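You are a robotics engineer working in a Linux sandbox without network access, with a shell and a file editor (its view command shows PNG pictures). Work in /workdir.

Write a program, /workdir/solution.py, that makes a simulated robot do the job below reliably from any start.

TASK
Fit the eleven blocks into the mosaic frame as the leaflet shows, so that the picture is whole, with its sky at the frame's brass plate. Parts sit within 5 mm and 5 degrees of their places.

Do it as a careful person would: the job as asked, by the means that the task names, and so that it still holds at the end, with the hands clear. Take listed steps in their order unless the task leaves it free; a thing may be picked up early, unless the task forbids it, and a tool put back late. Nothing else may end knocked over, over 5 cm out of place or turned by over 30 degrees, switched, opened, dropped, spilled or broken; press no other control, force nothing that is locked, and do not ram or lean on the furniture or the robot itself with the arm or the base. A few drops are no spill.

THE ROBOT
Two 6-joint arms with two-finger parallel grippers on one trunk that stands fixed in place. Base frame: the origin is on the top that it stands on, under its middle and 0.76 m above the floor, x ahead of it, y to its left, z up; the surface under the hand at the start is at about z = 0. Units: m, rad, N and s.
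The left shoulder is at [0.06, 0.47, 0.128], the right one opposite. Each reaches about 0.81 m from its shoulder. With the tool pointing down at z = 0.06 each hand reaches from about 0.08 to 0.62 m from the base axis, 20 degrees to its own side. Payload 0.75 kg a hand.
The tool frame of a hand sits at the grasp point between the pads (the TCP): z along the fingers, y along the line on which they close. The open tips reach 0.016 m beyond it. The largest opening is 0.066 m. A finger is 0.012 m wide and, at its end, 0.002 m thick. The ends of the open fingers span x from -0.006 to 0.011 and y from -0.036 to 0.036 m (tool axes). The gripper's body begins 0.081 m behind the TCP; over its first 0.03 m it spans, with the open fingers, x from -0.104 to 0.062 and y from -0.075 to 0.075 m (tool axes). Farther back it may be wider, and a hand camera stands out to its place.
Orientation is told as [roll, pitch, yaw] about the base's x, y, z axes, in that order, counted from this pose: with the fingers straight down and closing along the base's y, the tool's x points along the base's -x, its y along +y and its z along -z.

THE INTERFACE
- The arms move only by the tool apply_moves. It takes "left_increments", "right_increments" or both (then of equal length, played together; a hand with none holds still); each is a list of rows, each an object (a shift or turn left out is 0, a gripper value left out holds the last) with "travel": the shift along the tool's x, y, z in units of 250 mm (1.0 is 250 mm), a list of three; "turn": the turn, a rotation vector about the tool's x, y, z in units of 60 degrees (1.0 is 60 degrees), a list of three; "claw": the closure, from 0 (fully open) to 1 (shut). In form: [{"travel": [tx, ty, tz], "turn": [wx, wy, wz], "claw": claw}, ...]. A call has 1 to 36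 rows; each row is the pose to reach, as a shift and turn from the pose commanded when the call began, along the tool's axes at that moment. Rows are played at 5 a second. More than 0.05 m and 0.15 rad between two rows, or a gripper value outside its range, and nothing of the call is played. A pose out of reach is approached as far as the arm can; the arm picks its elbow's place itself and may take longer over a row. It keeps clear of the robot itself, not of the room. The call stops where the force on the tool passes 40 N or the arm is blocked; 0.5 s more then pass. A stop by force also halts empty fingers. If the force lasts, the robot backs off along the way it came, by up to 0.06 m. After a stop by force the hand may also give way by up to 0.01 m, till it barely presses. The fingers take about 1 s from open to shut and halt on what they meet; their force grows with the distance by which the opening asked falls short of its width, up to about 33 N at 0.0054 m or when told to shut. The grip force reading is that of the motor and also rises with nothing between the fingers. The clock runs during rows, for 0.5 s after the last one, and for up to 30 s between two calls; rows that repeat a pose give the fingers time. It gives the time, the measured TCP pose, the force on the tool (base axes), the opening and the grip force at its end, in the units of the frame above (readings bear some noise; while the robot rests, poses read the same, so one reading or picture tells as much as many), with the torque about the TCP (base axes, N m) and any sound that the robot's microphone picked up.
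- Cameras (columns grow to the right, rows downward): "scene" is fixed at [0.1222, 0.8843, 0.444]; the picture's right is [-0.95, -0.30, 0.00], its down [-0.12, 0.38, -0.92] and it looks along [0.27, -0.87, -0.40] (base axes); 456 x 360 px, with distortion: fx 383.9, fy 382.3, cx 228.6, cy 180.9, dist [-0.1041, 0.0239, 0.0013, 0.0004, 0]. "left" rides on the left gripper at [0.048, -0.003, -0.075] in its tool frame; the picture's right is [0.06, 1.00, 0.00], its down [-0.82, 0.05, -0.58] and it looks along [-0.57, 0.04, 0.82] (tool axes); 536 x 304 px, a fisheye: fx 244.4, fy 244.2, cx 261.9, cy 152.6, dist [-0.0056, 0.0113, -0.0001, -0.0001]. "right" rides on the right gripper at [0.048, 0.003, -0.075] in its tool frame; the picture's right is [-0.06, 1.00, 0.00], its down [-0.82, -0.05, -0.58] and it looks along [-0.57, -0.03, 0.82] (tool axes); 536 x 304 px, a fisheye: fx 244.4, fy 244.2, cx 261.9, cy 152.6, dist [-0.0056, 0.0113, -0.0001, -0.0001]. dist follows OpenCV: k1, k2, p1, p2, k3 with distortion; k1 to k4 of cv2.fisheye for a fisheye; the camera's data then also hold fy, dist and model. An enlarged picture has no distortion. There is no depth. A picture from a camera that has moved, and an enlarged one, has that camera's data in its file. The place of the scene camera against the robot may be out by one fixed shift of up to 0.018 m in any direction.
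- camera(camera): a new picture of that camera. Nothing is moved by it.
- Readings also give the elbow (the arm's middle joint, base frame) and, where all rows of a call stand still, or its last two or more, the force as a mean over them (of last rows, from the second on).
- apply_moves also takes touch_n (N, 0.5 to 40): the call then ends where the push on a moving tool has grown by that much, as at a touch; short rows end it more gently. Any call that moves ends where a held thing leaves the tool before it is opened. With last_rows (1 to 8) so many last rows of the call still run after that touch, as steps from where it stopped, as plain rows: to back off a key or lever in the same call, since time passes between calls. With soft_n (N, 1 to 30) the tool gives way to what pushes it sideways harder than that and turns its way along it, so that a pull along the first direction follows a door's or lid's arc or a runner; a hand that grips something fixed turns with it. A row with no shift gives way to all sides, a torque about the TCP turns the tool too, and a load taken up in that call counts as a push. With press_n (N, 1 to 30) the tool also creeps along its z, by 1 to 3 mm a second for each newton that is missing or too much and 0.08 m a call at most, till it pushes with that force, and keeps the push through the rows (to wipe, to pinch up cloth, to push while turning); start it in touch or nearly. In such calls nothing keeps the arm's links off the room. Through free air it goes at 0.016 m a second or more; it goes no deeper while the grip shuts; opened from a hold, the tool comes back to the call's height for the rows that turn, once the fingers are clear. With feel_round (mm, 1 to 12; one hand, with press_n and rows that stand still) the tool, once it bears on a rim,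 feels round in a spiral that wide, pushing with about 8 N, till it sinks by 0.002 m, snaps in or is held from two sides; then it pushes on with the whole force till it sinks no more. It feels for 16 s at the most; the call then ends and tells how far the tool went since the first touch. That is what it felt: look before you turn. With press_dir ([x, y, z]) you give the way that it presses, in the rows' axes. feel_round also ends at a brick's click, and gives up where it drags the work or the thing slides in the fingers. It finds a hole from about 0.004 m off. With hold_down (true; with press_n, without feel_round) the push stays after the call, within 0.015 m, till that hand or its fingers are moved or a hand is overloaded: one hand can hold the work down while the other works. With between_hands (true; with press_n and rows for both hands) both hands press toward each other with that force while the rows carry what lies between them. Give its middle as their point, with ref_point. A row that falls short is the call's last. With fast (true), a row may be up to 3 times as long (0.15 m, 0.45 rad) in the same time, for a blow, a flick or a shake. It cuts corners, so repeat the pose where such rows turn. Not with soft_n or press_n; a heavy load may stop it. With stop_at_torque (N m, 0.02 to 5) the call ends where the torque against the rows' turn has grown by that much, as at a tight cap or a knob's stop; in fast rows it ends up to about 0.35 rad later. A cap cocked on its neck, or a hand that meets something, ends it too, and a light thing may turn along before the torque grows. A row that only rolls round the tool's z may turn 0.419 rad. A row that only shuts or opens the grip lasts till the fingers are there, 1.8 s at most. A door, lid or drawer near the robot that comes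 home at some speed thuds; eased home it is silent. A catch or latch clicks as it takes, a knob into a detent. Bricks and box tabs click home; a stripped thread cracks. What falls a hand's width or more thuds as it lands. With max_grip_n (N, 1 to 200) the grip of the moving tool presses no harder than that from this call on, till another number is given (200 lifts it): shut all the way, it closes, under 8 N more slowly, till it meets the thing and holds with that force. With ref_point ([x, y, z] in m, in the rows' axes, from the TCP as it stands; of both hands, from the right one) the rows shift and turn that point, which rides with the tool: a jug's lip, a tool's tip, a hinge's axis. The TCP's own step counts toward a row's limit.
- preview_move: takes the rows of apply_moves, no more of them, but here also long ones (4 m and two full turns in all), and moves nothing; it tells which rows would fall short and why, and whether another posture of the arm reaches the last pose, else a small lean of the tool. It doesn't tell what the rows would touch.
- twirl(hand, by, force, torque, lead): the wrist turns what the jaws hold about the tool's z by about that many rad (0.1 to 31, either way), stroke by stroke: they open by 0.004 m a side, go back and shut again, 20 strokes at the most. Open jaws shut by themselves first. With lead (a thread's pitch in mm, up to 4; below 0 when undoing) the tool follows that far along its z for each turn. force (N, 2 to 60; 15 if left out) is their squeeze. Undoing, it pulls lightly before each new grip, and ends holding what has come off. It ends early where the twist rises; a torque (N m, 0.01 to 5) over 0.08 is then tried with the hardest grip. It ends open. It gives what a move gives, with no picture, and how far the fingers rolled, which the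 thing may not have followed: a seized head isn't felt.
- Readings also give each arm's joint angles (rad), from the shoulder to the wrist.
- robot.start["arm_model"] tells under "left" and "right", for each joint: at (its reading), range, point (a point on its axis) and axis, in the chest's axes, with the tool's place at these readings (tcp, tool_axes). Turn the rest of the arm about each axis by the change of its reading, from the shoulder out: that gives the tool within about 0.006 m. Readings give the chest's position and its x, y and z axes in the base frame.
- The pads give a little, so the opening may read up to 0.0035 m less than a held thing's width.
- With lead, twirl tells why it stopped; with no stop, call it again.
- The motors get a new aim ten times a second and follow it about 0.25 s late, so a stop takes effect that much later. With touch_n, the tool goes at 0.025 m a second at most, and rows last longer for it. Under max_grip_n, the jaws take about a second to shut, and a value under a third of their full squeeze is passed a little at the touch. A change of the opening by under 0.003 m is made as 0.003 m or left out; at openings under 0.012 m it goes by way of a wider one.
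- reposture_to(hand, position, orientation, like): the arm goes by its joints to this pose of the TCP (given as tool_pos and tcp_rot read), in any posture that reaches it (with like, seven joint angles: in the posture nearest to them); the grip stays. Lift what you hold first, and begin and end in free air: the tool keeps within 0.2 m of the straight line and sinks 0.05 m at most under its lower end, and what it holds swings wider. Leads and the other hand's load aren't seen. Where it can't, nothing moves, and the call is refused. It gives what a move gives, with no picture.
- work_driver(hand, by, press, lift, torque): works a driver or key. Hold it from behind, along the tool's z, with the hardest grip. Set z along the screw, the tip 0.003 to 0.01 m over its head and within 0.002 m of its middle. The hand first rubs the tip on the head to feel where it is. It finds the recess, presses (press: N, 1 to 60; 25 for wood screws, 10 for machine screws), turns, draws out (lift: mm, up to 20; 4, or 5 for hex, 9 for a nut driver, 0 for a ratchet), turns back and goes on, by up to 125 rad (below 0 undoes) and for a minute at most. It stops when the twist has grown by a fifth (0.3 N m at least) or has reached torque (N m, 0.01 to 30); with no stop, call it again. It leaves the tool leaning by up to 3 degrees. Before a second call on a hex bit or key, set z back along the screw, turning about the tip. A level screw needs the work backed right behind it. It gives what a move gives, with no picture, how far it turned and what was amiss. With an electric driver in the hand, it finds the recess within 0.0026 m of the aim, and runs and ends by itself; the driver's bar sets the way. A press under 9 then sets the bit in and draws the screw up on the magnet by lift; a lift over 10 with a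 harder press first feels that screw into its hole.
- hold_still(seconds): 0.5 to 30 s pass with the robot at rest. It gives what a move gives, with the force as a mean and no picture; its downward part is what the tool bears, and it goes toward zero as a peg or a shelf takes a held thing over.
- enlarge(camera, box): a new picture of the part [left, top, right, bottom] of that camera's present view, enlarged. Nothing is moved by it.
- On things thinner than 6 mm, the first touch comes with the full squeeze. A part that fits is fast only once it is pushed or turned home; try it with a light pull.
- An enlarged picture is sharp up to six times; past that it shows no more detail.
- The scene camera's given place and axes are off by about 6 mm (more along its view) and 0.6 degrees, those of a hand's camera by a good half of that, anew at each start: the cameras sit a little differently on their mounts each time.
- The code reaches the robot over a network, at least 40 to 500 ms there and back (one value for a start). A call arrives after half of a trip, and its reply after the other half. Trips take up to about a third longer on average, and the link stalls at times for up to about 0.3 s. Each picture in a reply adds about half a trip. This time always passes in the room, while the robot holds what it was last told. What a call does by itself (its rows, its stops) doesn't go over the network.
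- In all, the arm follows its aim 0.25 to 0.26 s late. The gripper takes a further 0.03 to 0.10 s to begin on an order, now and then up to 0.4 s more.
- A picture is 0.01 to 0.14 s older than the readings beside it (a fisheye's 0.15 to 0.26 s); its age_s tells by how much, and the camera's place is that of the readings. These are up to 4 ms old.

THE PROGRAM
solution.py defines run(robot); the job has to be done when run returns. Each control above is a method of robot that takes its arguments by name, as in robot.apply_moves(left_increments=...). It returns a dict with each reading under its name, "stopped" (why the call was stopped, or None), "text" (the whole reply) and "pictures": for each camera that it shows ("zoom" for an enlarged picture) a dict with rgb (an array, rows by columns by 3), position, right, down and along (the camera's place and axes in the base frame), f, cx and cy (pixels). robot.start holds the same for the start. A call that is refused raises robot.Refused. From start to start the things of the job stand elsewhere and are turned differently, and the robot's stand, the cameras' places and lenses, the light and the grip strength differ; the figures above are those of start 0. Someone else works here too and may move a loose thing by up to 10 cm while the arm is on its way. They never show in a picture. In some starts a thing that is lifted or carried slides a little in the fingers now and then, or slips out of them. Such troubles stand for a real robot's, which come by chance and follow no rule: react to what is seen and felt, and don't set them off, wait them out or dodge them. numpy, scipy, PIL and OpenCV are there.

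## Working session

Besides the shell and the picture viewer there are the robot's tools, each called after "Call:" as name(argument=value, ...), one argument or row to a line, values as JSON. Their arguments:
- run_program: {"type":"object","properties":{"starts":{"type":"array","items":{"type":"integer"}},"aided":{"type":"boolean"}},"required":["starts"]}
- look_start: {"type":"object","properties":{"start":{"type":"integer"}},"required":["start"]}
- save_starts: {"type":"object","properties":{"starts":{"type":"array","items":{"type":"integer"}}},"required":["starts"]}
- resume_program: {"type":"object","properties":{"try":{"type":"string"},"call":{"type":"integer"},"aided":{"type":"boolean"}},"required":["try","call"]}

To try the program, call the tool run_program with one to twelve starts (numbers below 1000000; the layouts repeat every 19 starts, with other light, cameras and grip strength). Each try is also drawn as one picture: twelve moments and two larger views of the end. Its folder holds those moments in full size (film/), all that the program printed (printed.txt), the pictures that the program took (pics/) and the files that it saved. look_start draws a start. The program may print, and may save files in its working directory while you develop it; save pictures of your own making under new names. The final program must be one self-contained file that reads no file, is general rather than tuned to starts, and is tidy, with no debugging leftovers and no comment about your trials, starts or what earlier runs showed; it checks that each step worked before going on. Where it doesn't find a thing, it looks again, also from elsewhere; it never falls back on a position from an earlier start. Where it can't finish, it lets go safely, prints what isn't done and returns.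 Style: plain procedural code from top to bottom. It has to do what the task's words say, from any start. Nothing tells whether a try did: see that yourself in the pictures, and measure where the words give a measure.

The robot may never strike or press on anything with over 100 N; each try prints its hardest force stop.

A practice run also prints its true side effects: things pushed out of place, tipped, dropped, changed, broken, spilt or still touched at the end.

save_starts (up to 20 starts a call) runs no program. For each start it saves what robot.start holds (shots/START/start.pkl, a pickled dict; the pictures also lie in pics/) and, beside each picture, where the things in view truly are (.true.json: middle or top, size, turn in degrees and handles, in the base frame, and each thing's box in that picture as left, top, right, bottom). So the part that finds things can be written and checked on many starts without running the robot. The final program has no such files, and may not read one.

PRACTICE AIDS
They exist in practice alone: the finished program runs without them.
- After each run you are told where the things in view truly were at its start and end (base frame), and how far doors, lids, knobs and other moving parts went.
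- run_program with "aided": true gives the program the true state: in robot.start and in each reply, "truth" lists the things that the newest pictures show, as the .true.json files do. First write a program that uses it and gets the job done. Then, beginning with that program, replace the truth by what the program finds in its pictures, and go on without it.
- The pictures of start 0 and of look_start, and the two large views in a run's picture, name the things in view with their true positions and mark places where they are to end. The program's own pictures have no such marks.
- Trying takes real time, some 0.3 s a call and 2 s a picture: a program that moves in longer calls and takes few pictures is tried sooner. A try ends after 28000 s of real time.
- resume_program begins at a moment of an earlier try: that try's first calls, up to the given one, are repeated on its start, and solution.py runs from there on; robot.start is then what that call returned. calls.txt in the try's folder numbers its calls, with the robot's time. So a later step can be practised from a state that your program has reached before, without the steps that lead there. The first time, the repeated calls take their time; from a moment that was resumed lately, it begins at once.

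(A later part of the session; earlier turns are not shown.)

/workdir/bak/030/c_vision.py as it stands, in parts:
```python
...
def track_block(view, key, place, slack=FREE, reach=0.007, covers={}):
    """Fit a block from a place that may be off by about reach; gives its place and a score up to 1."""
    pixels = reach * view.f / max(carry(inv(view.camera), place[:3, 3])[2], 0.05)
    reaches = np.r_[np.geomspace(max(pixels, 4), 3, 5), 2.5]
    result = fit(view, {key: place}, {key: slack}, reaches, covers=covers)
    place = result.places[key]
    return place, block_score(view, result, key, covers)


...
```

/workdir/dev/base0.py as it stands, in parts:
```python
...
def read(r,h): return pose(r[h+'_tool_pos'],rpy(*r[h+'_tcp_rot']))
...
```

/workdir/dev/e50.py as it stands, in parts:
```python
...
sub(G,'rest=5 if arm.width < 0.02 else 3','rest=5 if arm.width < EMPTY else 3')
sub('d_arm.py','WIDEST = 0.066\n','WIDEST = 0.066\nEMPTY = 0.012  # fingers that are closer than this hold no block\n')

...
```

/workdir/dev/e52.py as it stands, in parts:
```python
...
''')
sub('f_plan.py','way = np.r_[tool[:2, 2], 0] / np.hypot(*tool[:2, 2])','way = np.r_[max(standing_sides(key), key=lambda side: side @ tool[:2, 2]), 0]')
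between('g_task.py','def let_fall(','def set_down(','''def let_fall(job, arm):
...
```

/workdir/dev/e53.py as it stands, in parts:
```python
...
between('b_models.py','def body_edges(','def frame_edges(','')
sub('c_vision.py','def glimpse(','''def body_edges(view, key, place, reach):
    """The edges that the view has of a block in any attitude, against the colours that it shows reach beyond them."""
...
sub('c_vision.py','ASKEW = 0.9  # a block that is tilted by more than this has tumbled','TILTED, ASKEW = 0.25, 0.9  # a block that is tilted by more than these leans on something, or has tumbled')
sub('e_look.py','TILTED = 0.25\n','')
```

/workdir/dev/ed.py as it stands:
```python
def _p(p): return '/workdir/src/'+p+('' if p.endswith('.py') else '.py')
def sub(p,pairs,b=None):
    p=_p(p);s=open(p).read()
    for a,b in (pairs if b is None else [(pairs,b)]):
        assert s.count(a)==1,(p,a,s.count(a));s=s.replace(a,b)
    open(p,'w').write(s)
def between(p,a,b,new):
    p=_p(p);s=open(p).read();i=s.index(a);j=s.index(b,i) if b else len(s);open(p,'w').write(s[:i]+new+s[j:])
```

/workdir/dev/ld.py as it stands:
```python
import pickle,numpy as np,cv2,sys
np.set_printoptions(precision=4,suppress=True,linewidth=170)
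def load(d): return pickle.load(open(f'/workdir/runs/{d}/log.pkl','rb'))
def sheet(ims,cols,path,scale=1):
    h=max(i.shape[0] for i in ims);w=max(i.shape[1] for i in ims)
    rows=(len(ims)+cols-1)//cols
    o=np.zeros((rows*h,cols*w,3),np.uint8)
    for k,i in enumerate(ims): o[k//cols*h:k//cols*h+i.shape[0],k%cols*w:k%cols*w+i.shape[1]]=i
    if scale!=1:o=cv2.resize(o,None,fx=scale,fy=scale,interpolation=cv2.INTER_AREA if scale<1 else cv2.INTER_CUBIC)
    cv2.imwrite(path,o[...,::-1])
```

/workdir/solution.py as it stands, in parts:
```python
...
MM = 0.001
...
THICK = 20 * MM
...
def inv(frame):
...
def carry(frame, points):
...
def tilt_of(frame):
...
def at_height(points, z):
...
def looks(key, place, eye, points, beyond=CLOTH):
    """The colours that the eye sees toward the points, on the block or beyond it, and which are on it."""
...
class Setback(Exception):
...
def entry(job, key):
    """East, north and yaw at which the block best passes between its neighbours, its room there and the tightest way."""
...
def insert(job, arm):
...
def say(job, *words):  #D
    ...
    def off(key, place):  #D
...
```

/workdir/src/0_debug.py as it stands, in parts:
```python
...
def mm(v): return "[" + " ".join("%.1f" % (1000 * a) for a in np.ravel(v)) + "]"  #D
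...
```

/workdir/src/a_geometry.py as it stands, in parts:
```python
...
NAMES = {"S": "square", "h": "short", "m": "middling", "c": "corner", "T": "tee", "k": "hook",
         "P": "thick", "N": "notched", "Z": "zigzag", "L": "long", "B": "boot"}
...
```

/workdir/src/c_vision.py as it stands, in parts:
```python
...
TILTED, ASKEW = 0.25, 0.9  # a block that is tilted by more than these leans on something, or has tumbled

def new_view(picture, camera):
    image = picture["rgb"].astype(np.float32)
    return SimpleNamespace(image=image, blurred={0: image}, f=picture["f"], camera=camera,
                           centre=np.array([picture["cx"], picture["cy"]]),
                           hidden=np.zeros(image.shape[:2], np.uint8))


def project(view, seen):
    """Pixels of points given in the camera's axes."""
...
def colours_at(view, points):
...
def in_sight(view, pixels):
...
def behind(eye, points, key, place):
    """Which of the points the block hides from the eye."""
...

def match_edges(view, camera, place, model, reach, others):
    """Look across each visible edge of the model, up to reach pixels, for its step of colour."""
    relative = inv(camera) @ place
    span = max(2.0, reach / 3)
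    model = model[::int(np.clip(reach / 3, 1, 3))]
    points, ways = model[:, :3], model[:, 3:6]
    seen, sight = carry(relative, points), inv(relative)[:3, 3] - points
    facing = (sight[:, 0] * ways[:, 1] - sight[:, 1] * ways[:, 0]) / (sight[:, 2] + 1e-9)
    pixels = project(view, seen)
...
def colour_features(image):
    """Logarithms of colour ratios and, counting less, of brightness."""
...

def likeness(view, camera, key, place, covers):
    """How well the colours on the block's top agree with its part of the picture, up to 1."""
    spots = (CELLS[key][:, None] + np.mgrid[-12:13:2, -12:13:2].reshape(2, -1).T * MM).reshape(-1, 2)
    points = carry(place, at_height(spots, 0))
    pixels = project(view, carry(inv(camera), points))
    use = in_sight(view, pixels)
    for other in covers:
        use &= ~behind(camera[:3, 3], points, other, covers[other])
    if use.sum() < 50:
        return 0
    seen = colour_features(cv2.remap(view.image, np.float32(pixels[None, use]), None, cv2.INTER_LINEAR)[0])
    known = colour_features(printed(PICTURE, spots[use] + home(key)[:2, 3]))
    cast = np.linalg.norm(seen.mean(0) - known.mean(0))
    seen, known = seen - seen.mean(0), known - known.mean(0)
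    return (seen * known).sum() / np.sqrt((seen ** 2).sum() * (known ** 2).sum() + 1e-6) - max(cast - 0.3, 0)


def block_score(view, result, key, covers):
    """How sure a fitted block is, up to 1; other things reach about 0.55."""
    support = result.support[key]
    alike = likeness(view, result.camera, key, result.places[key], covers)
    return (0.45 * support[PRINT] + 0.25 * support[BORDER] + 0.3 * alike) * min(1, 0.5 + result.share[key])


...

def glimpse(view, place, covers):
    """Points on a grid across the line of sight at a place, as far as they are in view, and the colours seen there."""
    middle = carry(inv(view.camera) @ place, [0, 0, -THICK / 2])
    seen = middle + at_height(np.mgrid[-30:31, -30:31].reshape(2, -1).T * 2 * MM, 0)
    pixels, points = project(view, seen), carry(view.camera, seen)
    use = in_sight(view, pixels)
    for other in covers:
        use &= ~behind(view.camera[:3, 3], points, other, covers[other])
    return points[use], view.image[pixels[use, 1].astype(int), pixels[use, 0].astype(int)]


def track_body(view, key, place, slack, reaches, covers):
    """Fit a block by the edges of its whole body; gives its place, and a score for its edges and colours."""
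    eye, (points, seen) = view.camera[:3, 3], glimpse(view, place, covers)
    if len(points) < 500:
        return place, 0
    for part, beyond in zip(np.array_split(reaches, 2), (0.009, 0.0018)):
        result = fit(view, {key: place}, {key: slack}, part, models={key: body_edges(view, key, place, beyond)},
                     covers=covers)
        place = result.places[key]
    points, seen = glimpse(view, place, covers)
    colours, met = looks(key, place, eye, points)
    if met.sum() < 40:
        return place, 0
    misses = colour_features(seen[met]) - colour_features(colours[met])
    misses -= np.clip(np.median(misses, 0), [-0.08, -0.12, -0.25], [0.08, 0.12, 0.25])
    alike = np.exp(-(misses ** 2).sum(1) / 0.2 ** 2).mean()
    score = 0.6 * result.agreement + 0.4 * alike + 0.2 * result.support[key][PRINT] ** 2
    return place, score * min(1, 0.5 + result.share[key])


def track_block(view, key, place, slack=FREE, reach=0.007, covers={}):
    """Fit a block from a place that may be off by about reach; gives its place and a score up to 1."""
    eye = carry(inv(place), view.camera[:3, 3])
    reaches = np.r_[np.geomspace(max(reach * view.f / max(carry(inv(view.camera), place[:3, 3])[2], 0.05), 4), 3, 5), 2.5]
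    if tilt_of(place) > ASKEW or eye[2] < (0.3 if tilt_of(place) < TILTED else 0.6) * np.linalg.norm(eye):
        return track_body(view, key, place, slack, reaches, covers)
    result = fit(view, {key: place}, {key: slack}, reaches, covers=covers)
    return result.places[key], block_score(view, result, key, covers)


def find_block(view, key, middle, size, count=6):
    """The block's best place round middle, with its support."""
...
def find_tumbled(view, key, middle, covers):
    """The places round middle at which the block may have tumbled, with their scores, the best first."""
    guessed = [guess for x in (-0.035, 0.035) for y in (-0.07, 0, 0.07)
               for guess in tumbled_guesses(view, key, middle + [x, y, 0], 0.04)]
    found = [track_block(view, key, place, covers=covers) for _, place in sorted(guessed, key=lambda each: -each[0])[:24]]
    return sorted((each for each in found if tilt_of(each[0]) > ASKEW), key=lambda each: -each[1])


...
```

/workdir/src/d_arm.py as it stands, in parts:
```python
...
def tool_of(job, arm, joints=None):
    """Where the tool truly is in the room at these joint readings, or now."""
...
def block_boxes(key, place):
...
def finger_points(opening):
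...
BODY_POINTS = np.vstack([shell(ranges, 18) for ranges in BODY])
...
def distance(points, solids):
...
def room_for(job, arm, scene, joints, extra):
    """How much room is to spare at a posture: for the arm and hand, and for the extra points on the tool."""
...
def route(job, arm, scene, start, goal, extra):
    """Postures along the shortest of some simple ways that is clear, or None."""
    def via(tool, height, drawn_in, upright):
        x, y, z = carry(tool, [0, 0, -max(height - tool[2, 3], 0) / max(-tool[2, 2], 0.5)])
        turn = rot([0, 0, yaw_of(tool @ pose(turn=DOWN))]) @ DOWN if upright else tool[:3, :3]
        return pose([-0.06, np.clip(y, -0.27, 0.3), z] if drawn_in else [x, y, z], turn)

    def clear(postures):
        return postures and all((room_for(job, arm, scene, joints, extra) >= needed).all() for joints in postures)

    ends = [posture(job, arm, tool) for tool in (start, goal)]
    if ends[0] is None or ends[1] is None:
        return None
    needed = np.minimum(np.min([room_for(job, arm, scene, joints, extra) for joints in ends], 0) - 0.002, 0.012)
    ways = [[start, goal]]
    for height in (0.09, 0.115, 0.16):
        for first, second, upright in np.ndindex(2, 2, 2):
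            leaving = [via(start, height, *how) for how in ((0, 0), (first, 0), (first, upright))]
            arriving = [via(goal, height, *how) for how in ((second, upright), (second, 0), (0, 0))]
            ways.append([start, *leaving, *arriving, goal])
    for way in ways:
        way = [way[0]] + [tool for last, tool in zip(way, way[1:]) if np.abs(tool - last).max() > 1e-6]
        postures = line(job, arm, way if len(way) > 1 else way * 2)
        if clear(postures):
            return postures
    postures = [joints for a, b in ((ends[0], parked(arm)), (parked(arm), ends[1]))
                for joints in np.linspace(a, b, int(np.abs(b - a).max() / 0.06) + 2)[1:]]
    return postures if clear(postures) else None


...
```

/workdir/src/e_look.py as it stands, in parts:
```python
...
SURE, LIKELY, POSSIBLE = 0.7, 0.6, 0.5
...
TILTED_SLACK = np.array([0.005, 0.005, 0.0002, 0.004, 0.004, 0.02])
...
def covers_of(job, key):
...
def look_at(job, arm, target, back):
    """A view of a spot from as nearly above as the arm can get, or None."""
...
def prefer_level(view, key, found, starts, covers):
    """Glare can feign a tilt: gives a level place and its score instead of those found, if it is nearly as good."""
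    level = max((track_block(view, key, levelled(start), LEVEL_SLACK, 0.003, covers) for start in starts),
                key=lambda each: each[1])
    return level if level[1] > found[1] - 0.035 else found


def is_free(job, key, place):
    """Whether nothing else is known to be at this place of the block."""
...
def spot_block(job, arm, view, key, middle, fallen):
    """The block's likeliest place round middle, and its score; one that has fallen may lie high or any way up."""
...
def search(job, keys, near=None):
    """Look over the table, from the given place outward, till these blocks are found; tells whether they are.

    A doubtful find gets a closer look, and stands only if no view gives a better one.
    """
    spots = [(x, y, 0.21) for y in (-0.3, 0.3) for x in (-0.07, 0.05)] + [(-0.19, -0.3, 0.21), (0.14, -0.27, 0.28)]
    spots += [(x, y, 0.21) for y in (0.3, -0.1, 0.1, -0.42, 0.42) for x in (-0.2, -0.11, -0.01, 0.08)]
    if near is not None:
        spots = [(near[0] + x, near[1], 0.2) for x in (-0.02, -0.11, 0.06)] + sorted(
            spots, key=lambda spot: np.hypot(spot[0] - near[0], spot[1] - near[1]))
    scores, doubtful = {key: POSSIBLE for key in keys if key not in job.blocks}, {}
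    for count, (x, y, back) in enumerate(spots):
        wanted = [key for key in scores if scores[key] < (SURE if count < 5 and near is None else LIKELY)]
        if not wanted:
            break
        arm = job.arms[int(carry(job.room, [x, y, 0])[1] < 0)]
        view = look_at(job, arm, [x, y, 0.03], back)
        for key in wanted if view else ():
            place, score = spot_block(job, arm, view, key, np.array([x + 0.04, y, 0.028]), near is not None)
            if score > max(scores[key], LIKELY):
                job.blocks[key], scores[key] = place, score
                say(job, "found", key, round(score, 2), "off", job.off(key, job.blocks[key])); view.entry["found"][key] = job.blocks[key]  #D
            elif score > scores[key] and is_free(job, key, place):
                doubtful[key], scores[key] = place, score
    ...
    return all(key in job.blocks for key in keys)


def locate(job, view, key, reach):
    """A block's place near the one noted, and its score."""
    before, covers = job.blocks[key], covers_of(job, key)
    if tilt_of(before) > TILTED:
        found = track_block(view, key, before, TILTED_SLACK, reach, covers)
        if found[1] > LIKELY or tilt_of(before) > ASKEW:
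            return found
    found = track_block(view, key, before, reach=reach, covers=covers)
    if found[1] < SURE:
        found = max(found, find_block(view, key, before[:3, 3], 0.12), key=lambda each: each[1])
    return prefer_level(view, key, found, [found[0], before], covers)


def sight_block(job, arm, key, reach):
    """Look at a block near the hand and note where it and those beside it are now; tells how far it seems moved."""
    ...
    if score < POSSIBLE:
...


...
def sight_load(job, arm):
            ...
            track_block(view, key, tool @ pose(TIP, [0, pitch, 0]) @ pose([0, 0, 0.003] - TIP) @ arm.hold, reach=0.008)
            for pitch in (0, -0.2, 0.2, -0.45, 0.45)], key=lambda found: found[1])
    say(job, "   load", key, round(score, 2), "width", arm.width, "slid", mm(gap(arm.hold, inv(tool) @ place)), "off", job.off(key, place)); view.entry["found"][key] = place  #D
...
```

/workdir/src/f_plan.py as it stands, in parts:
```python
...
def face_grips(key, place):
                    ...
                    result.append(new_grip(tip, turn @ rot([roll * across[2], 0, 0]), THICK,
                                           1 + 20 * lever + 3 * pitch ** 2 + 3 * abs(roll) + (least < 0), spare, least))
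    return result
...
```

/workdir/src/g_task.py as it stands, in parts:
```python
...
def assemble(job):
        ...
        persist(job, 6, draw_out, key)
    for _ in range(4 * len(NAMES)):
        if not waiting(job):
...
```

```bash
cd /workdir/dev; cat > e54.py <<'EOF'
from ed import *
E='e_look.py'
between(E,'''    scores, doubtful = ''','def locate(','''    finds = {key: [] for key in keys}

    def best_find(key):
        return max([find for find in finds[key] if is_free(job, key, find[0])] + [(None, POSSIBLE)], key=score_of)

    for count, (x, y, back) in enumerate(spots):
        wanted = [key for key in keys if key not in job.blocks
                  and best_find(key)[1] < (SURE if count < 5 and near is None else LIKELY)]
        if not wanted:
            break
        arm = job.arms[int(carry(job.room, [x, y, 0])[1] < 0)]
        view = look_at(job, arm, [x, y, 0.03], back)
        for key in wanted if view else ():
            place, score = spot_block(job, arm, view, key, np.array([x + 0.04, y, 0.028]), near is not None)
            if score > POSSIBLE: say(job, "found" if score > SURE else "doubtful", key, round(score, 2), "off", job.off(key, place)); view.entry["found"][key] = place  #D
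            if score > SURE:
                job.blocks[key] = place
            elif score > best_find(key)[1] and is_free(job, key, place):
                finds[key].append((place, score))
                if score < LIKELY:
                    spots.insert(max(count + 1, 4), (place[0, 3] - 0.02, place[1, 3], 0.15))
    for key in sorted(keys, key=lambda key: -best_find(key)[1]):
        if key not in job.blocks and best_find(key)[0] is not None:
            job.blocks[key] = best_find(key)[0]
    return all(key in job.blocks for key in keys)


''')
sub(E,'''    A doubtful find gets a closer look, and stands only if no view gives a better one.''','''    A doubtful find gets a closer look, and stands only if no view gives a better one and no other block lies there.''')
sub('c_vision.py','def new_view(','''def score_of(found):
    return found[1]


def new_view(''')
import re
for f in ('c_vision','e_look'):
    p='/workdir/src/%s.py'%f;s=open(p).read()
    s=s.replace('key=lambda each: each[1]','key=score_of').replace('key=lambda found: found[1]','key=score_of')
    s=s.replace('key=lambda each: -each[1])','key=score_of, reverse=True)')
    open(p,'w').write(s)
sub('f_plan.py','1 + 20 * lever + 3 * pitch ** 2','1 + 1000 * lever ** 2 + 3 * pitch ** 2')
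sub('c_vision.py','''    seen = colour_features(cv2.remap(view.image, np.float32(pixels[None, use]), None, cv2.INTER_LINEAR)[0])
''','''    seen = colour_features(colours_at(view, points[use]))
''')
sub('c_vision.py','def likeness(view, camera, key, place, covers):','def likeness(view, key, place, covers):')
sub('c_vision.py','''    pixels = project(view, carry(inv(camera), points))
    use = in_sight(view, pixels)
    for other in covers:
        use &= ~behind(camera[:3, 3], points, other, covers[other])
    if use.sum() < 50:''','''    use = visible(view, points, covers)
    if use.sum() < 50:''')
sub('c_vision.py','likeness(view, result.camera, key,','likeness(view, key,')
sub('c_vision.py','def match_edges(','''def visible(view, points, covers):
    """Which of the points are in the picture and behind none of these blocks."""
    use = in_sight(view, project(view, carry(inv(view.camera), points)))
    for key in covers:
        use &= ~behind(view.camera[:3, 3], points, key, covers[key])
    return use


def match_edges(''')
between('c_vision.py','def glimpse(','    for part, beyond in','''def glimpse(view, place, covers):
    """Points on a grid across the line of sight at a place, as far as they are in view."""
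    middle = carry(inv(view.camera) @ place, [0, 0, -THICK / 2])
    points = carry(view.camera, middle + at_height(np.mgrid[-30:31, -30:31].reshape(2, -1).T * 2 * MM, 0))
    return points[visible(view, points, covers)]


def track_body(view, key, place, slack, reaches, covers):
    """Fit a block by the edges of its whole body; gives its place, and a score for its edges and colours."""
    if len(glimpse(view, place, covers)) < 500:
        return place, 0
''')
sub('c_vision.py','''    points, seen = glimpse(view, place, covers)
    colours, met = looks(key, place, eye, points)
''','''    points = glimpse(view, place, covers)
    colours, met = looks(key, place, view.camera[:3, 3], points)
''')
sub('c_vision.py','colour_features(seen[met]) -','colour_features(colours_at(view, points[met])) -')
EOF
python e54.py; grep -n "block_score\|likeness" ../src/*.py | cut -c1-150; python t25.py | grep round; cd ..; ./build.sh; sed -i 's/for _ in range(4 \* len(NAMES)):/for _ in range(0):/' solution.py
```

```text
../src/c_vision.py:214:def likeness(view, key, place, covers):
../src/c_vision.py:228:def block_score(view, result, key, covers):
../src/c_vision.py:231:    alike = likeness(view, key, result.places[key], covers)
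../src/c_vision.py:280:    return result.places[key], block_score(view, result, key, covers)
033_start115 round 0.67 [-0.1 1.1 2.6] [ 1. -1.  1.] ['0.80', '0.73', '0.78', '0.62']
033_start134 round 0.84 [2.1 -1.7 -1.2] [-0.  1.  0.] ['0.91', '0.88', '0.89', '0.86']
033_start153 round 0.78 [-1.2 1.0 0.8] [0. 0. 1.] ['0.84', '0.77', '0.83', '0.66']
033_start172 round 0.83 [0.9 -3.2 0.0] [0. 0. 1.] ['0.84', '0.77', '0.83', '0.79']
2149 lines
```

Call:
run_program(
  starts=[115,134,191],
  aided=true,
)

```text
start 115: the program ran to its end; ended at 347 s after 131 calls; force stops 0; side effects: none; picture: runs/034_start115/film.png
truly, at the start (base frame, m): square mosaic block middle [0.279, -0.428, 0.015], turned 165.0 degrees; short mosaic block middle [0.365, -0.362, 0.019], turned -102.0 degrees; middling mosaic block middle [0.479, -0.317, 0.015], turned 0.0 degrees; corner mosaic block middle [0.267, -0.269, 0.019], turned -126.0 degrees; hook mosaic block middle [0.292, -0.185, 0.019], turned -89.0 degrees; tee mosaic block middle [0.419, 0.17, 0.019], turned 95.0 degrees; notched mosaic block middle [0.275, 0.28, 0.019], turned -67.0 degrees; thick mosaic block middle [0.431, -0.208, 0.019], turned 72.0 degrees; long mosaic block middle [0.269, 0.395, 0.019], turned 45.0 degrees; zigzag mosaic block middle [0.275, 0.176, 0.019], turned -65.0 degrees; boot mosaic block middle [0.408, 0.273, 0.019], turned 90.0 degrees; drying box door middle [0.501, -0.226, 0.127], turned to -0.0 degrees (shut 0.0, open 110.0); mosaic frame middle [0.35, 0.0, 0.021], turned -90.0 degrees; mosaic leaflet middle [0.555, 0.18, 0.143], turned -90.0 degrees; mosaic work board middle [0.35, 0.0, 0.008], turned -90.0 degrees; drying box knob middle [0.494, -0.404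, 0.08], turned to -35.0 degrees (shut -35.0, open 35.0)
truly, at the end (base frame, m): square mosaic block middle [0.279, -0.428, 0.015], turned 165.0 degrees; short mosaic block middle [0.365, -0.362, 0.019], turned -102.0 degrees; middling mosaic block middle [0.169, -0.113, 0.01], turned 120.0 degrees; corner mosaic block middle [0.221, -0.249, 0.017], turned -76.0 degrees; hook mosaic block middle [0.296, -0.175, 0.019], turned -104.0 degrees; tee mosaic block middle [0.419, 0.17, 0.019], turned 95.0 degrees; notched mosaic block middle [0.275, 0.28, 0.019], turned -67.0 degrees; thick mosaic block middle [0.431, -0.208, 0.019], turned 72.0 degrees; long mosaic block middle [0.269, 0.395, 0.019], turned 45.0 degrees; zigzag mosaic block middle [0.275, 0.176, 0.019], turned -65.0 degrees; boot mosaic block middle [0.408, 0.273, 0.019], turned 90.0 degrees; paint cup middle [0.42, 0.45, 0.03], turned -90.0 degrees; drying box plug middle [0.42, -0.598, 0.16], turned 180.0 degrees; drying box knob middle [0.494, -0.404, 0.08], turned to -35.0 degrees (shut -35.0, open 35.0); drying box door middle [0.501, -0.226, 0.127], turned to -0.0 degrees (shut 0.0, open 110.0); glue bowl middle [0.42, 0.565, 0.021], turned -90.0 degrees
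truly, parts that move: drying box door turns from 0 (shut) to 110 (open) degrees: -0 at the start, -0 to -0 on the way, -0 at the end; drying box knob turns from -35 (shut) to 35 (open) degrees: -35 at the start, -35 to -35 on the way, -35 at the end
56 SETBACK the fingers missed the middling block
74 SETBACK the middling block lies differently than was thought
89 SETBACK the middling block is not where it was
Not done: the picture was not seen whole. Blocks not in place: square, short, middling, corner, tee, hook, thick, notched, zigzag, long, boot. Last trouble: the middling block is not where it was.
131 END  worst 0.0 mm 0.0 deg

start 134: the program ran to its end; ended at 176 s after 75 calls; force stops 0; side effects: none; picture: runs/034_start134/film.png
truly, at the start (base frame, m): square mosaic block middle [0.279, -0.428, 0.015], turned 165.0 degrees; short mosaic block middle [0.365, -0.362, 0.019], turned -102.0 degrees; middling mosaic block middle [0.479, -0.317, 0.015], turned 0.0 degrees; corner mosaic block middle [0.267, -0.269, 0.019], turned -126.0 degrees; hook mosaic block middle [0.292, -0.185, 0.019], turned -89.0 degrees; tee mosaic block middle [0.419, 0.17, 0.019], turned 95.0 degrees; notched mosaic block middle [0.275, 0.28, 0.019], turned -67.0 degrees; thick mosaic block middle [0.431, -0.208, 0.019], turned 72.0 degrees; long mosaic block middle [0.269, 0.395, 0.019], turned 45.0 degrees; zigzag mosaic block middle [0.275, 0.176, 0.019], turned -65.0 degrees; boot mosaic block middle [0.408, 0.273, 0.019], turned 90.0 degrees; mosaic leaflet middle [0.555, 0.18, 0.143], turned -90.0 degrees; drying box door middle [0.501, -0.226, 0.127], turned to -0.0 degrees (shut 0.0, open 110.0); mosaic frame middle [0.35, 0.0, 0.021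], turned -90.0 degrees; mosaic work board middle [0.35, 0.0, 0.008], turned -90.0 degrees; paint cup middle [0.42, 0.45, 0.03], turned -90.0 degrees
truly, at the end (base frame, m): square mosaic block middle [0.279, -0.428, 0.015], turned 165.0 degrees; short mosaic block middle [0.365, -0.362, 0.019], turned -102.0 degrees; middling mosaic block middle [0.167, 0.002, 0.01], turned 121.0 degrees; corner mosaic block middle [0.267, -0.269, 0.019], turned -126.0 degrees; hook mosaic block middle [0.279, -0.142, 0.019], turned -114.0 degrees; tee mosaic block middle [0.419, 0.17, 0.019], turned 95.0 degrees; notched mosaic block middle [0.275, 0.28, 0.019], turned -67.0 degrees; thick mosaic block middle [0.431, -0.206, 0.019], turned 69.0 degrees; long mosaic block middle [0.269, 0.395, 0.019], turned 45.0 degrees; zigzag mosaic block middle [0.275, 0.176, 0.019], turned -65.0 degrees; boot mosaic block middle [0.408, 0.273, 0.019], turned 90.0 degrees; paint cup middle [0.42, 0.45, 0.03], turned -90.0 degrees; drying box plug middle [0.42, -0.598, 0.16], turned 180.0 degrees; drying box knob middle [0.494, -0.404, 0.08], turned to -35.0 degrees (shut -35.0, open 35.0); drying box door middle [0.501, -0.226, 0.127], turned to -0.0 degrees (shut 0.0, open 110.0); glue bowl middle [0.42, 0.565, 0.021], turned -90.0 degrees
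truly, parts that move: drying box door turns from 0 (shut) to 110 (open) degrees: -0 at the start, -0 to -0 on the way, -0 at the end; drying box knob turns from -35 (shut) to 35 (open) degrees: -35 at the start, -35 to -35 on the way, -35 at the end
Not done: the picture was not seen whole. Blocks not in place: square, short, middling, corner, tee, hook, thick, notched, zigzag, long, boot. Last trouble: none.
75 END  worst 0.0 mm 0.0 deg

start 191: the program ran to its end; ended at 158 s after 72 calls; force stops 0; side effects: none; picture: runs/034_start191/film.png
truly, at the start (base frame, m): square mosaic block middle [0.279, -0.428, 0.015], turned 165.0 degrees; short mosaic block middle [0.365, -0.362, 0.019], turned -102.0 degrees; middling mosaic block middle [0.479, -0.317, 0.015], turned 0.0 degrees; corner mosaic block middle [0.267, -0.269, 0.019], turned -126.0 degrees; hook mosaic block middle [0.292, -0.185, 0.019], turned -89.0 degrees; tee mosaic block middle [0.419, 0.17, 0.019], turned 95.0 degrees; notched mosaic block middle [0.275, 0.28, 0.019], turned -67.0 degrees; thick mosaic block middle [0.431, -0.208, 0.019], turned 72.0 degrees; long mosaic block middle [0.269, 0.395, 0.019], turned 45.0 degrees; zigzag mosaic block middle [0.275, 0.176, 0.019], turned -65.0 degrees; boot mosaic block middle [0.408, 0.273, 0.019], turned 90.0 degrees; drying box door middle [0.501, -0.226, 0.127], turned to -0.0 degrees (shut 0.0, open 110.0); mosaic frame middle [0.35, 0.0, 0.021], turned -90.0 degrees; mosaic work board middle [0.35, 0.0, 0.008], turned -90.0 degrees; mosaic leaflet middle [0.555, 0.18, 0.143], turned -90.0 degrees; drying box knob middle [0.494, -0.404, 0.08], turned to -35.0 degrees (shut -35.0, open 35.0)
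truly, at the end (base frame, m): square mosaic block middle [0.279, -0.428, 0.015], turned 165.0 degrees; short mosaic block middle [0.365, -0.362, 0.019], turned -102.0 degrees; middling mosaic block middle [0.323, -0.301, 0.019], turned -31.0 degrees; corner mosaic block middle [0.261, -0.266, 0.019], turned -125.0 degrees; hook mosaic block middle [0.292, -0.185, 0.019], turned -89.0 degrees; tee mosaic block middle [0.419, 0.17, 0.019], turned 95.0 degrees; notched mosaic block middle [0.275, 0.28, 0.019], turned -67.0 degrees; thick mosaic block middle [0.431, -0.208, 0.019], turned 72.0 degrees; long mosaic block middle [0.269, 0.395, 0.019], turned 45.0 degrees; zigzag mosaic block middle [0.275, 0.176, 0.019], turned -65.0 degrees; boot mosaic block middle [0.408, 0.273, 0.019], turned 90.0 degrees; paint cup middle [0.42, 0.45, 0.03], turned -90.0 degrees; drying box knob middle [0.494, -0.404, 0.08], turned to -35.0 degrees (shut -35.0, open 35.0); drying box plug middle [0.42, -0.598, 0.16], turned 180.0 degrees; drying box door middle [0.501, -0.226, 0.127], turned to -0.0 degrees (shut 0.0, open 110.0); glue bowl middle [0.42, 0.565, 0.021], turned -90.0 degrees
truly, parts that move: drying box door turns from 0 (shut) to 110 (open) degrees: -0 at the start, -0 to -0 on the way, -0 at the end; drying box knob turns from -35 (shut) to 35 (open) degrees: -35 at the start, -35 to -35 on the way, -35 at the end
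Not done: the picture was not seen whole. Blocks not in place: square, short, middling, corner, tee, hook, thick, notched, zigzag, long, boot. Last trouble: none.
72 END  worst 0.0 mm 0.0 deg
```

```bash
cd /workdir; for s in 115 134 191; do echo == $s; grep -v "found [^m]\|frame\|mount\|calibrated\|inch" runs/034_start$s/say.txt | cut -c1-200 | head -40; done
```

```text
== 115
25 64s doubtful c 0.6 off [1.2 -0.9 2.0] yaw -0.0 tilt 0.0/0
35 91s round m 4 0.68 [0.2 1.0 2.5] yaw 1.2 tilt 32.1/33;
35 91s doubtful m 0.68 off [0.2 1.0 2.5] yaw 1.2 tilt 32.1/33
43 122s plan m right cost 5.46 at [-5.0 28.1 -10.0] width 0.02 yaw 89 pitch 0 stage [-180.0 -120.0 20.0 0.0 0.0 2094.4]
46 134s   sight m 0.7 moved [-6.5 -4.8 5.9 17.5 -12.4 12.6] off [-6.1 -3.8 8.3] yaw 2.3 tilt 31.4/33
48 137s   sight m 0.64 moved [1.2 -0.2 -1.2 -38.4 0.1 -41.7] off [-4.9 -4.1 7.1] yaw -0.8 tilt 31.4/33
54 146s   at grip [-0.3 -0.4 -0.0 9.1 -24.8 5.8]
56 150s SETBACK the fingers missed the middling block
57 151s plan m right cost 5.83 at [-5.0 13.9 -10.0] width 0.02 yaw 76 pitch 0 stage [-210.0 60.0 20.0 0.0 0.0 2618.0]
59 158s   sight m 0.69 moved [-1.3 2.3 1.8 16.7 -21.5 12.5] off [-6.1 -1.8 8.8] yaw 0.2 tilt 30.2/32
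61 162s   sight m 0.62 moved [1.1 -1.0 -1.2 -5.2 1.7 -6.1] off [-5.0 -2.7 7.6] yaw -0.2 tilt 30.3/32
67 171s   at grip [-0.3 0.2 -0.1 12.4 -16.1 7.0]
69 175s SETBACK the fingers missed the middling block
70 176s plan m right cost 5.8 at [-5.0 14.0 -10.0] width 0.02 yaw -105 pitch 0 stage [-180.0 -120.0 20.0 0.0 0.0 2094.4]
74 193s   sight m 0.82 moved [5.9 5.6 -0.7 3.7 -302.9 5.6] off [2.8 1.9 3.8] yaw 1.2 tilt 12.9/14
74 193s SETBACK the middling block lies differently than was thought
75 196s stroke m right cost 2.21 spot [0.0 14.0 0.0] shift [-80.0 1.8 -2.0] axis [ 0.63 -0.11 -0.77] x [ 0.75 -0.13  0.64]
78 212s   sight m 0.65 moved [0.2 -1.6 -1.9 6.0 -23.2 -6.4] off [3.2 0.3 1.9] yaw 0.9 tilt 11.6/14
82 220s   pressed [1.9 1.4 -1.3 1.6 -11.3 9.2] [-0.3, -2.1, 6.5]
85 231s   dragged [-80.0 1.8 -2.0] [-78.7 2.3 -17.3 75.0 410.7 0.9] [-5.0, -2.5, 0.1]
89 236s   sight m 0.42 moved [-115.3 118.4 0.3 -310.7 -385.8 -1586.1] off [-188.5 118.0 2.3] yaw -91.2 tilt 14.2/29
89 236s SETBACK the middling block is not where it was
101 269s round m 4 0.70 [0.8 0.6 2.0] yaw 1.1 tilt 26.4/29; 0.68 [-2.3 0.1 -4.8] yaw -178.6 tilt 59.8/29; 0.67 [-2.4 0.3 -4.8] yaw 1.0 tilt 59.8/29;
101 269s doubtful m 0.7 off [0.8 0.6 2.0] yaw 1.1 tilt 26.4/29
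101 269s plan m right cost 6.64 at [-5.0 28.0 -10.0] width 0.02 yaw -90 pitch 0 stage [-180.0 -120.0 20.0 0.0 0.0 2094.4]
105 300s   sight m 0.65 moved [-3.0 3.3 5.4 -8.5 2.7 -11.3] off [-2.3 3.9 7.4] yaw 0.3 tilt 26.6/29
107 304s   sight m 0.56 moved [1.0 0.0 -0.5 -1.6 4.0 -8.6] off [-1.3 4.0 6.9] yaw -0.2 tilt 26.8/29
114 314s   at grip [0.8 0.8 0.5 5.2 -10.9 10.4]
123 332s   before [3.7] [0.3 -3.2 4.5] yaw -0.3 tilt 45.1/42
125 334s   opened [-1.7 0.8 6.5] yaw -0.3 tilt 45.1/21
127 336s   drawn [-3.7 4.8 10.5] yaw -0.3 tilt 45.1/0
130 342s found m 0.77 off [1.7 -0.8 4.6] yaw -0.3 tilt 0.0/0
131 347s END  worst 0.0 mm 0.0 deg
== 134
27 64s doubtful c 0.69 off [0.7 -0.4 -0.1] yaw -0.1 tilt 0.0/0
37 89s round m 4 0.83 [1.7 -1.2 -0.6] yaw 0.4 tilt 34.1/33;
37 89s found m 0.83 off [1.7 -1.2 -0.6] yaw 0.4 tilt 34.1/33
45 117s plan m right cost 5.71 at [-5.0 28.0 -10.0] width 0.02 yaw 90 pitch 0 stage [-180.0 0.0 20.0 0.0 0.0 2094.4]
48 128s   sight m 0.72 moved [-1.4 1.2 0.0 0.2 -2.0 1.3] off [0.2 0.1 -0.5] yaw 0.5 tilt 34.0/33
50 130s   sight m 0.74 moved [0.1 -0.5 0.1 0.4 -2.3 1.7] off [0.3 -0.5 -0.4] yaw 0.6 tilt 33.9/33
58 139s   at grip [1.6 1.8 2.8 1.4 -17.4 6.9]
65 154s   before [1.1] [3.0 -1.0 1.8] yaw -0.8 tilt 45.4/44
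67 156s   opened [1.0 3.0 3.8] yaw -0.8 tilt 45.4/26
69 158s   drawn [-2.0 8.0 7.8] yaw -0.8 tilt 45.4/0
74 171s found m 0.84 off [-1.0 -0.4 1.8] yaw -0.4 tilt 0.0/0
75 176s END  worst 0.0 mm 0.0 deg
== 191
27 62s doubtful c 0.61 off [-4.4 2.3 1.2] yaw 0.2 tilt 0.0/0
37 87s round m 4 0.72 [-4.6 2.3 -0.1] yaw 0.8 tilt 31.8/33;
37 87s found m 0.72 off [-4.6 2.3 -0.1] yaw 0.8 tilt 31.8/33
45 115s plan m right cost 6.01 at [-5.0 28.1 -10.0] width 0.02 yaw 89 pitch 0 stage [-30.0 -300.0 29.0 0.0 0.0 -523.6]
47 126s   sight m 0.7 moved [3.5 -3.5 0.0 0.4 -1.4 -8.4] off [-1.1 -1.1 -0.0] yaw 0.4 tilt 31.7/33
49 128s   sight m 0.65 moved [1.5 1.2 -0.0 -0.1 0.1 -1.0] off [0.3 0.1 -0.1] yaw 0.3 tilt 31.7/33
57 137s   at grip [1.8 1.3 3.7 3.2 -9.1 7.1]
64 146s   before [8.5] [-1.3 -0.4 -0.4] yaw 1.1 tilt 45.3/43
66 147s   opened [-0.3 -0.4 0.6] yaw 0.1 tilt 45.3/37
68 149s   drawn [5.7 -4.4 6.6] yaw 0.1 tilt 45.3/0
71 155s found m 0.89 off [-4.7 2.8 1.1] yaw 0.7 tilt 0.0/0
72 158s END  worst 0.0 mm 0.0 deg
```

```bash
cd /workdir/dev; cat > t27.py <<'EOF'
from lib import *
# who moved what: true moves of blocks between views, with least clearance of the hand in between
d=sys.argv[1];L=load(d);last={};moves=[];c=0
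for e in L:
    c=e['call'] if e['tag']=='view' else c+1
    if e['tag']=='move': moves.append((c,e));continue
    for k in NAMES:
        t=e['truth'].get(NAMES[k]+' mosaic block')
        if not t: continue
        if k in last and k not in sys.argv[2:] and np.linalg.norm(np.subtract(t['centre'],last[k][1]['centre']))>.0025 and last[k][2] is not None:
            B=block_boxes(k,last[k][2]);cl=[(round(1000*distance(carry(m['tool'],np.vstack([BODY_POINTS,finger_points(m['width'])])),B)),i) for i,m in moves if i>last[k][0]]
            print(k,'between',last[k][0],c,mm(np.subtract(t['centre'],last[k][1]['centre'])),'closest',sorted(cl)[:3])
        last[k]=(c,t,e['blocks'].get(k))
EOF
for r in 034_start115 034_start134 034_start191 033_start153 033_start172; do echo $r; python t27.py $r m; done
```

```text
034_start115
c between 107 123 [-46.0 20.0 -2.0] closest [(27, 109), (28, 108), (30, 110)]
k between 107 123 [4.0 10.0 0.0] closest [(13, 117), (26, 120), (26, 121)]
034_start134
k between 50 65 [-13.0 43.0 0.0] closest [(35, 61), (53, 52), (53, 53)]
034_start191
c between 66 68 [-6.0 3.0 -1.0] closest [(2, 67)]
033_start153
c between 101 127 [64.0 21.0 0.0] closest [(28, 122), (33, 102), (33, 103)]
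k between 101 127 [4.0 7.0 0.0] closest [(35, 102), (36, 103), (37, 104)]
033_start172
c between 58 78 [-34.0 30.0 0.0] closest [(21, 69), (21, 73), (21, 74)]
```

```bash
cd /workdir/dev; cat > e55.py <<'EOF'
from ed import *
sub('c_vision.py','def track_block(','''def shows_print(view, place):
    """Whether the view shows enough of the block's print to fit it by that."""
    eye = carry(inv(place), view.camera[:3, 3])
    return tilt_of(place) < ASKEW and eye[2] > (0.3 if tilt_of(place) < TILTED else 0.6) * np.linalg.norm(eye)


def track_block(''')
between('c_vision.py','''    eye = carry(inv(place), view.camera[:3, 3])
    reaches =''','''        return track_body''','''    pixels = reach * view.f / max(carry(inv(view.camera), place[:3, 3])[2], 0.05)
    reaches = np.r_[np.geomspace(max(pixels, 4), 3, 5), 2.5]
    if not shows_print(view, place):
''')
between('e_look.py','def locate(','def sight_block(','''def locate(job, view, key, reach):
    """A block's place near the one noted, and its score; without its print, one view tells little of height and tilt."""
    before, covers = job.blocks[key], covers_of(job, key)
    found = track_block(view, key, before, reach=reach, covers=covers)
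    if tilt_of(before) > TILTED and not shows_print(view, before):
        kept = track_block(view, key, before, TILTED_SLACK, reach, covers)
        if kept[1] > max(found[1] - 0.15, POSSIBLE) or tilt_of(before) > ASKEW:
            return kept
    if found[1] < SURE:
        found = max(found, find_block(view, key, before[:3, 3], 0.12), key=score_of)
    return prefer_level(view, key, found, [found[0], before], covers)


''')
sub('d_arm.py','''    def clear(postures):
        return postures and all((room_for(job, arm, scene, joints, extra) >= needed).all() for joints in postures)
''','''    def rooms(joints):
        return *room_for(job, arm, scene, joints, extra), distance(carry(tool_of(job, arm, joints), extra), scene.low)

    def clear(postures):
        return postures and all((rooms(joints) >= needed).all() for joints in postures)
''')
sub('d_arm.py','np.min([room_for(job, arm, scene, joints, extra) for joints in ends], 0)','np.minimum(*map(rooms, ends))')
EOF
python e55.py; cd ..; ./build.sh; cat dev/h_drop.py dev/h_right.py >> solution.py
```

```text
2158 lines
```

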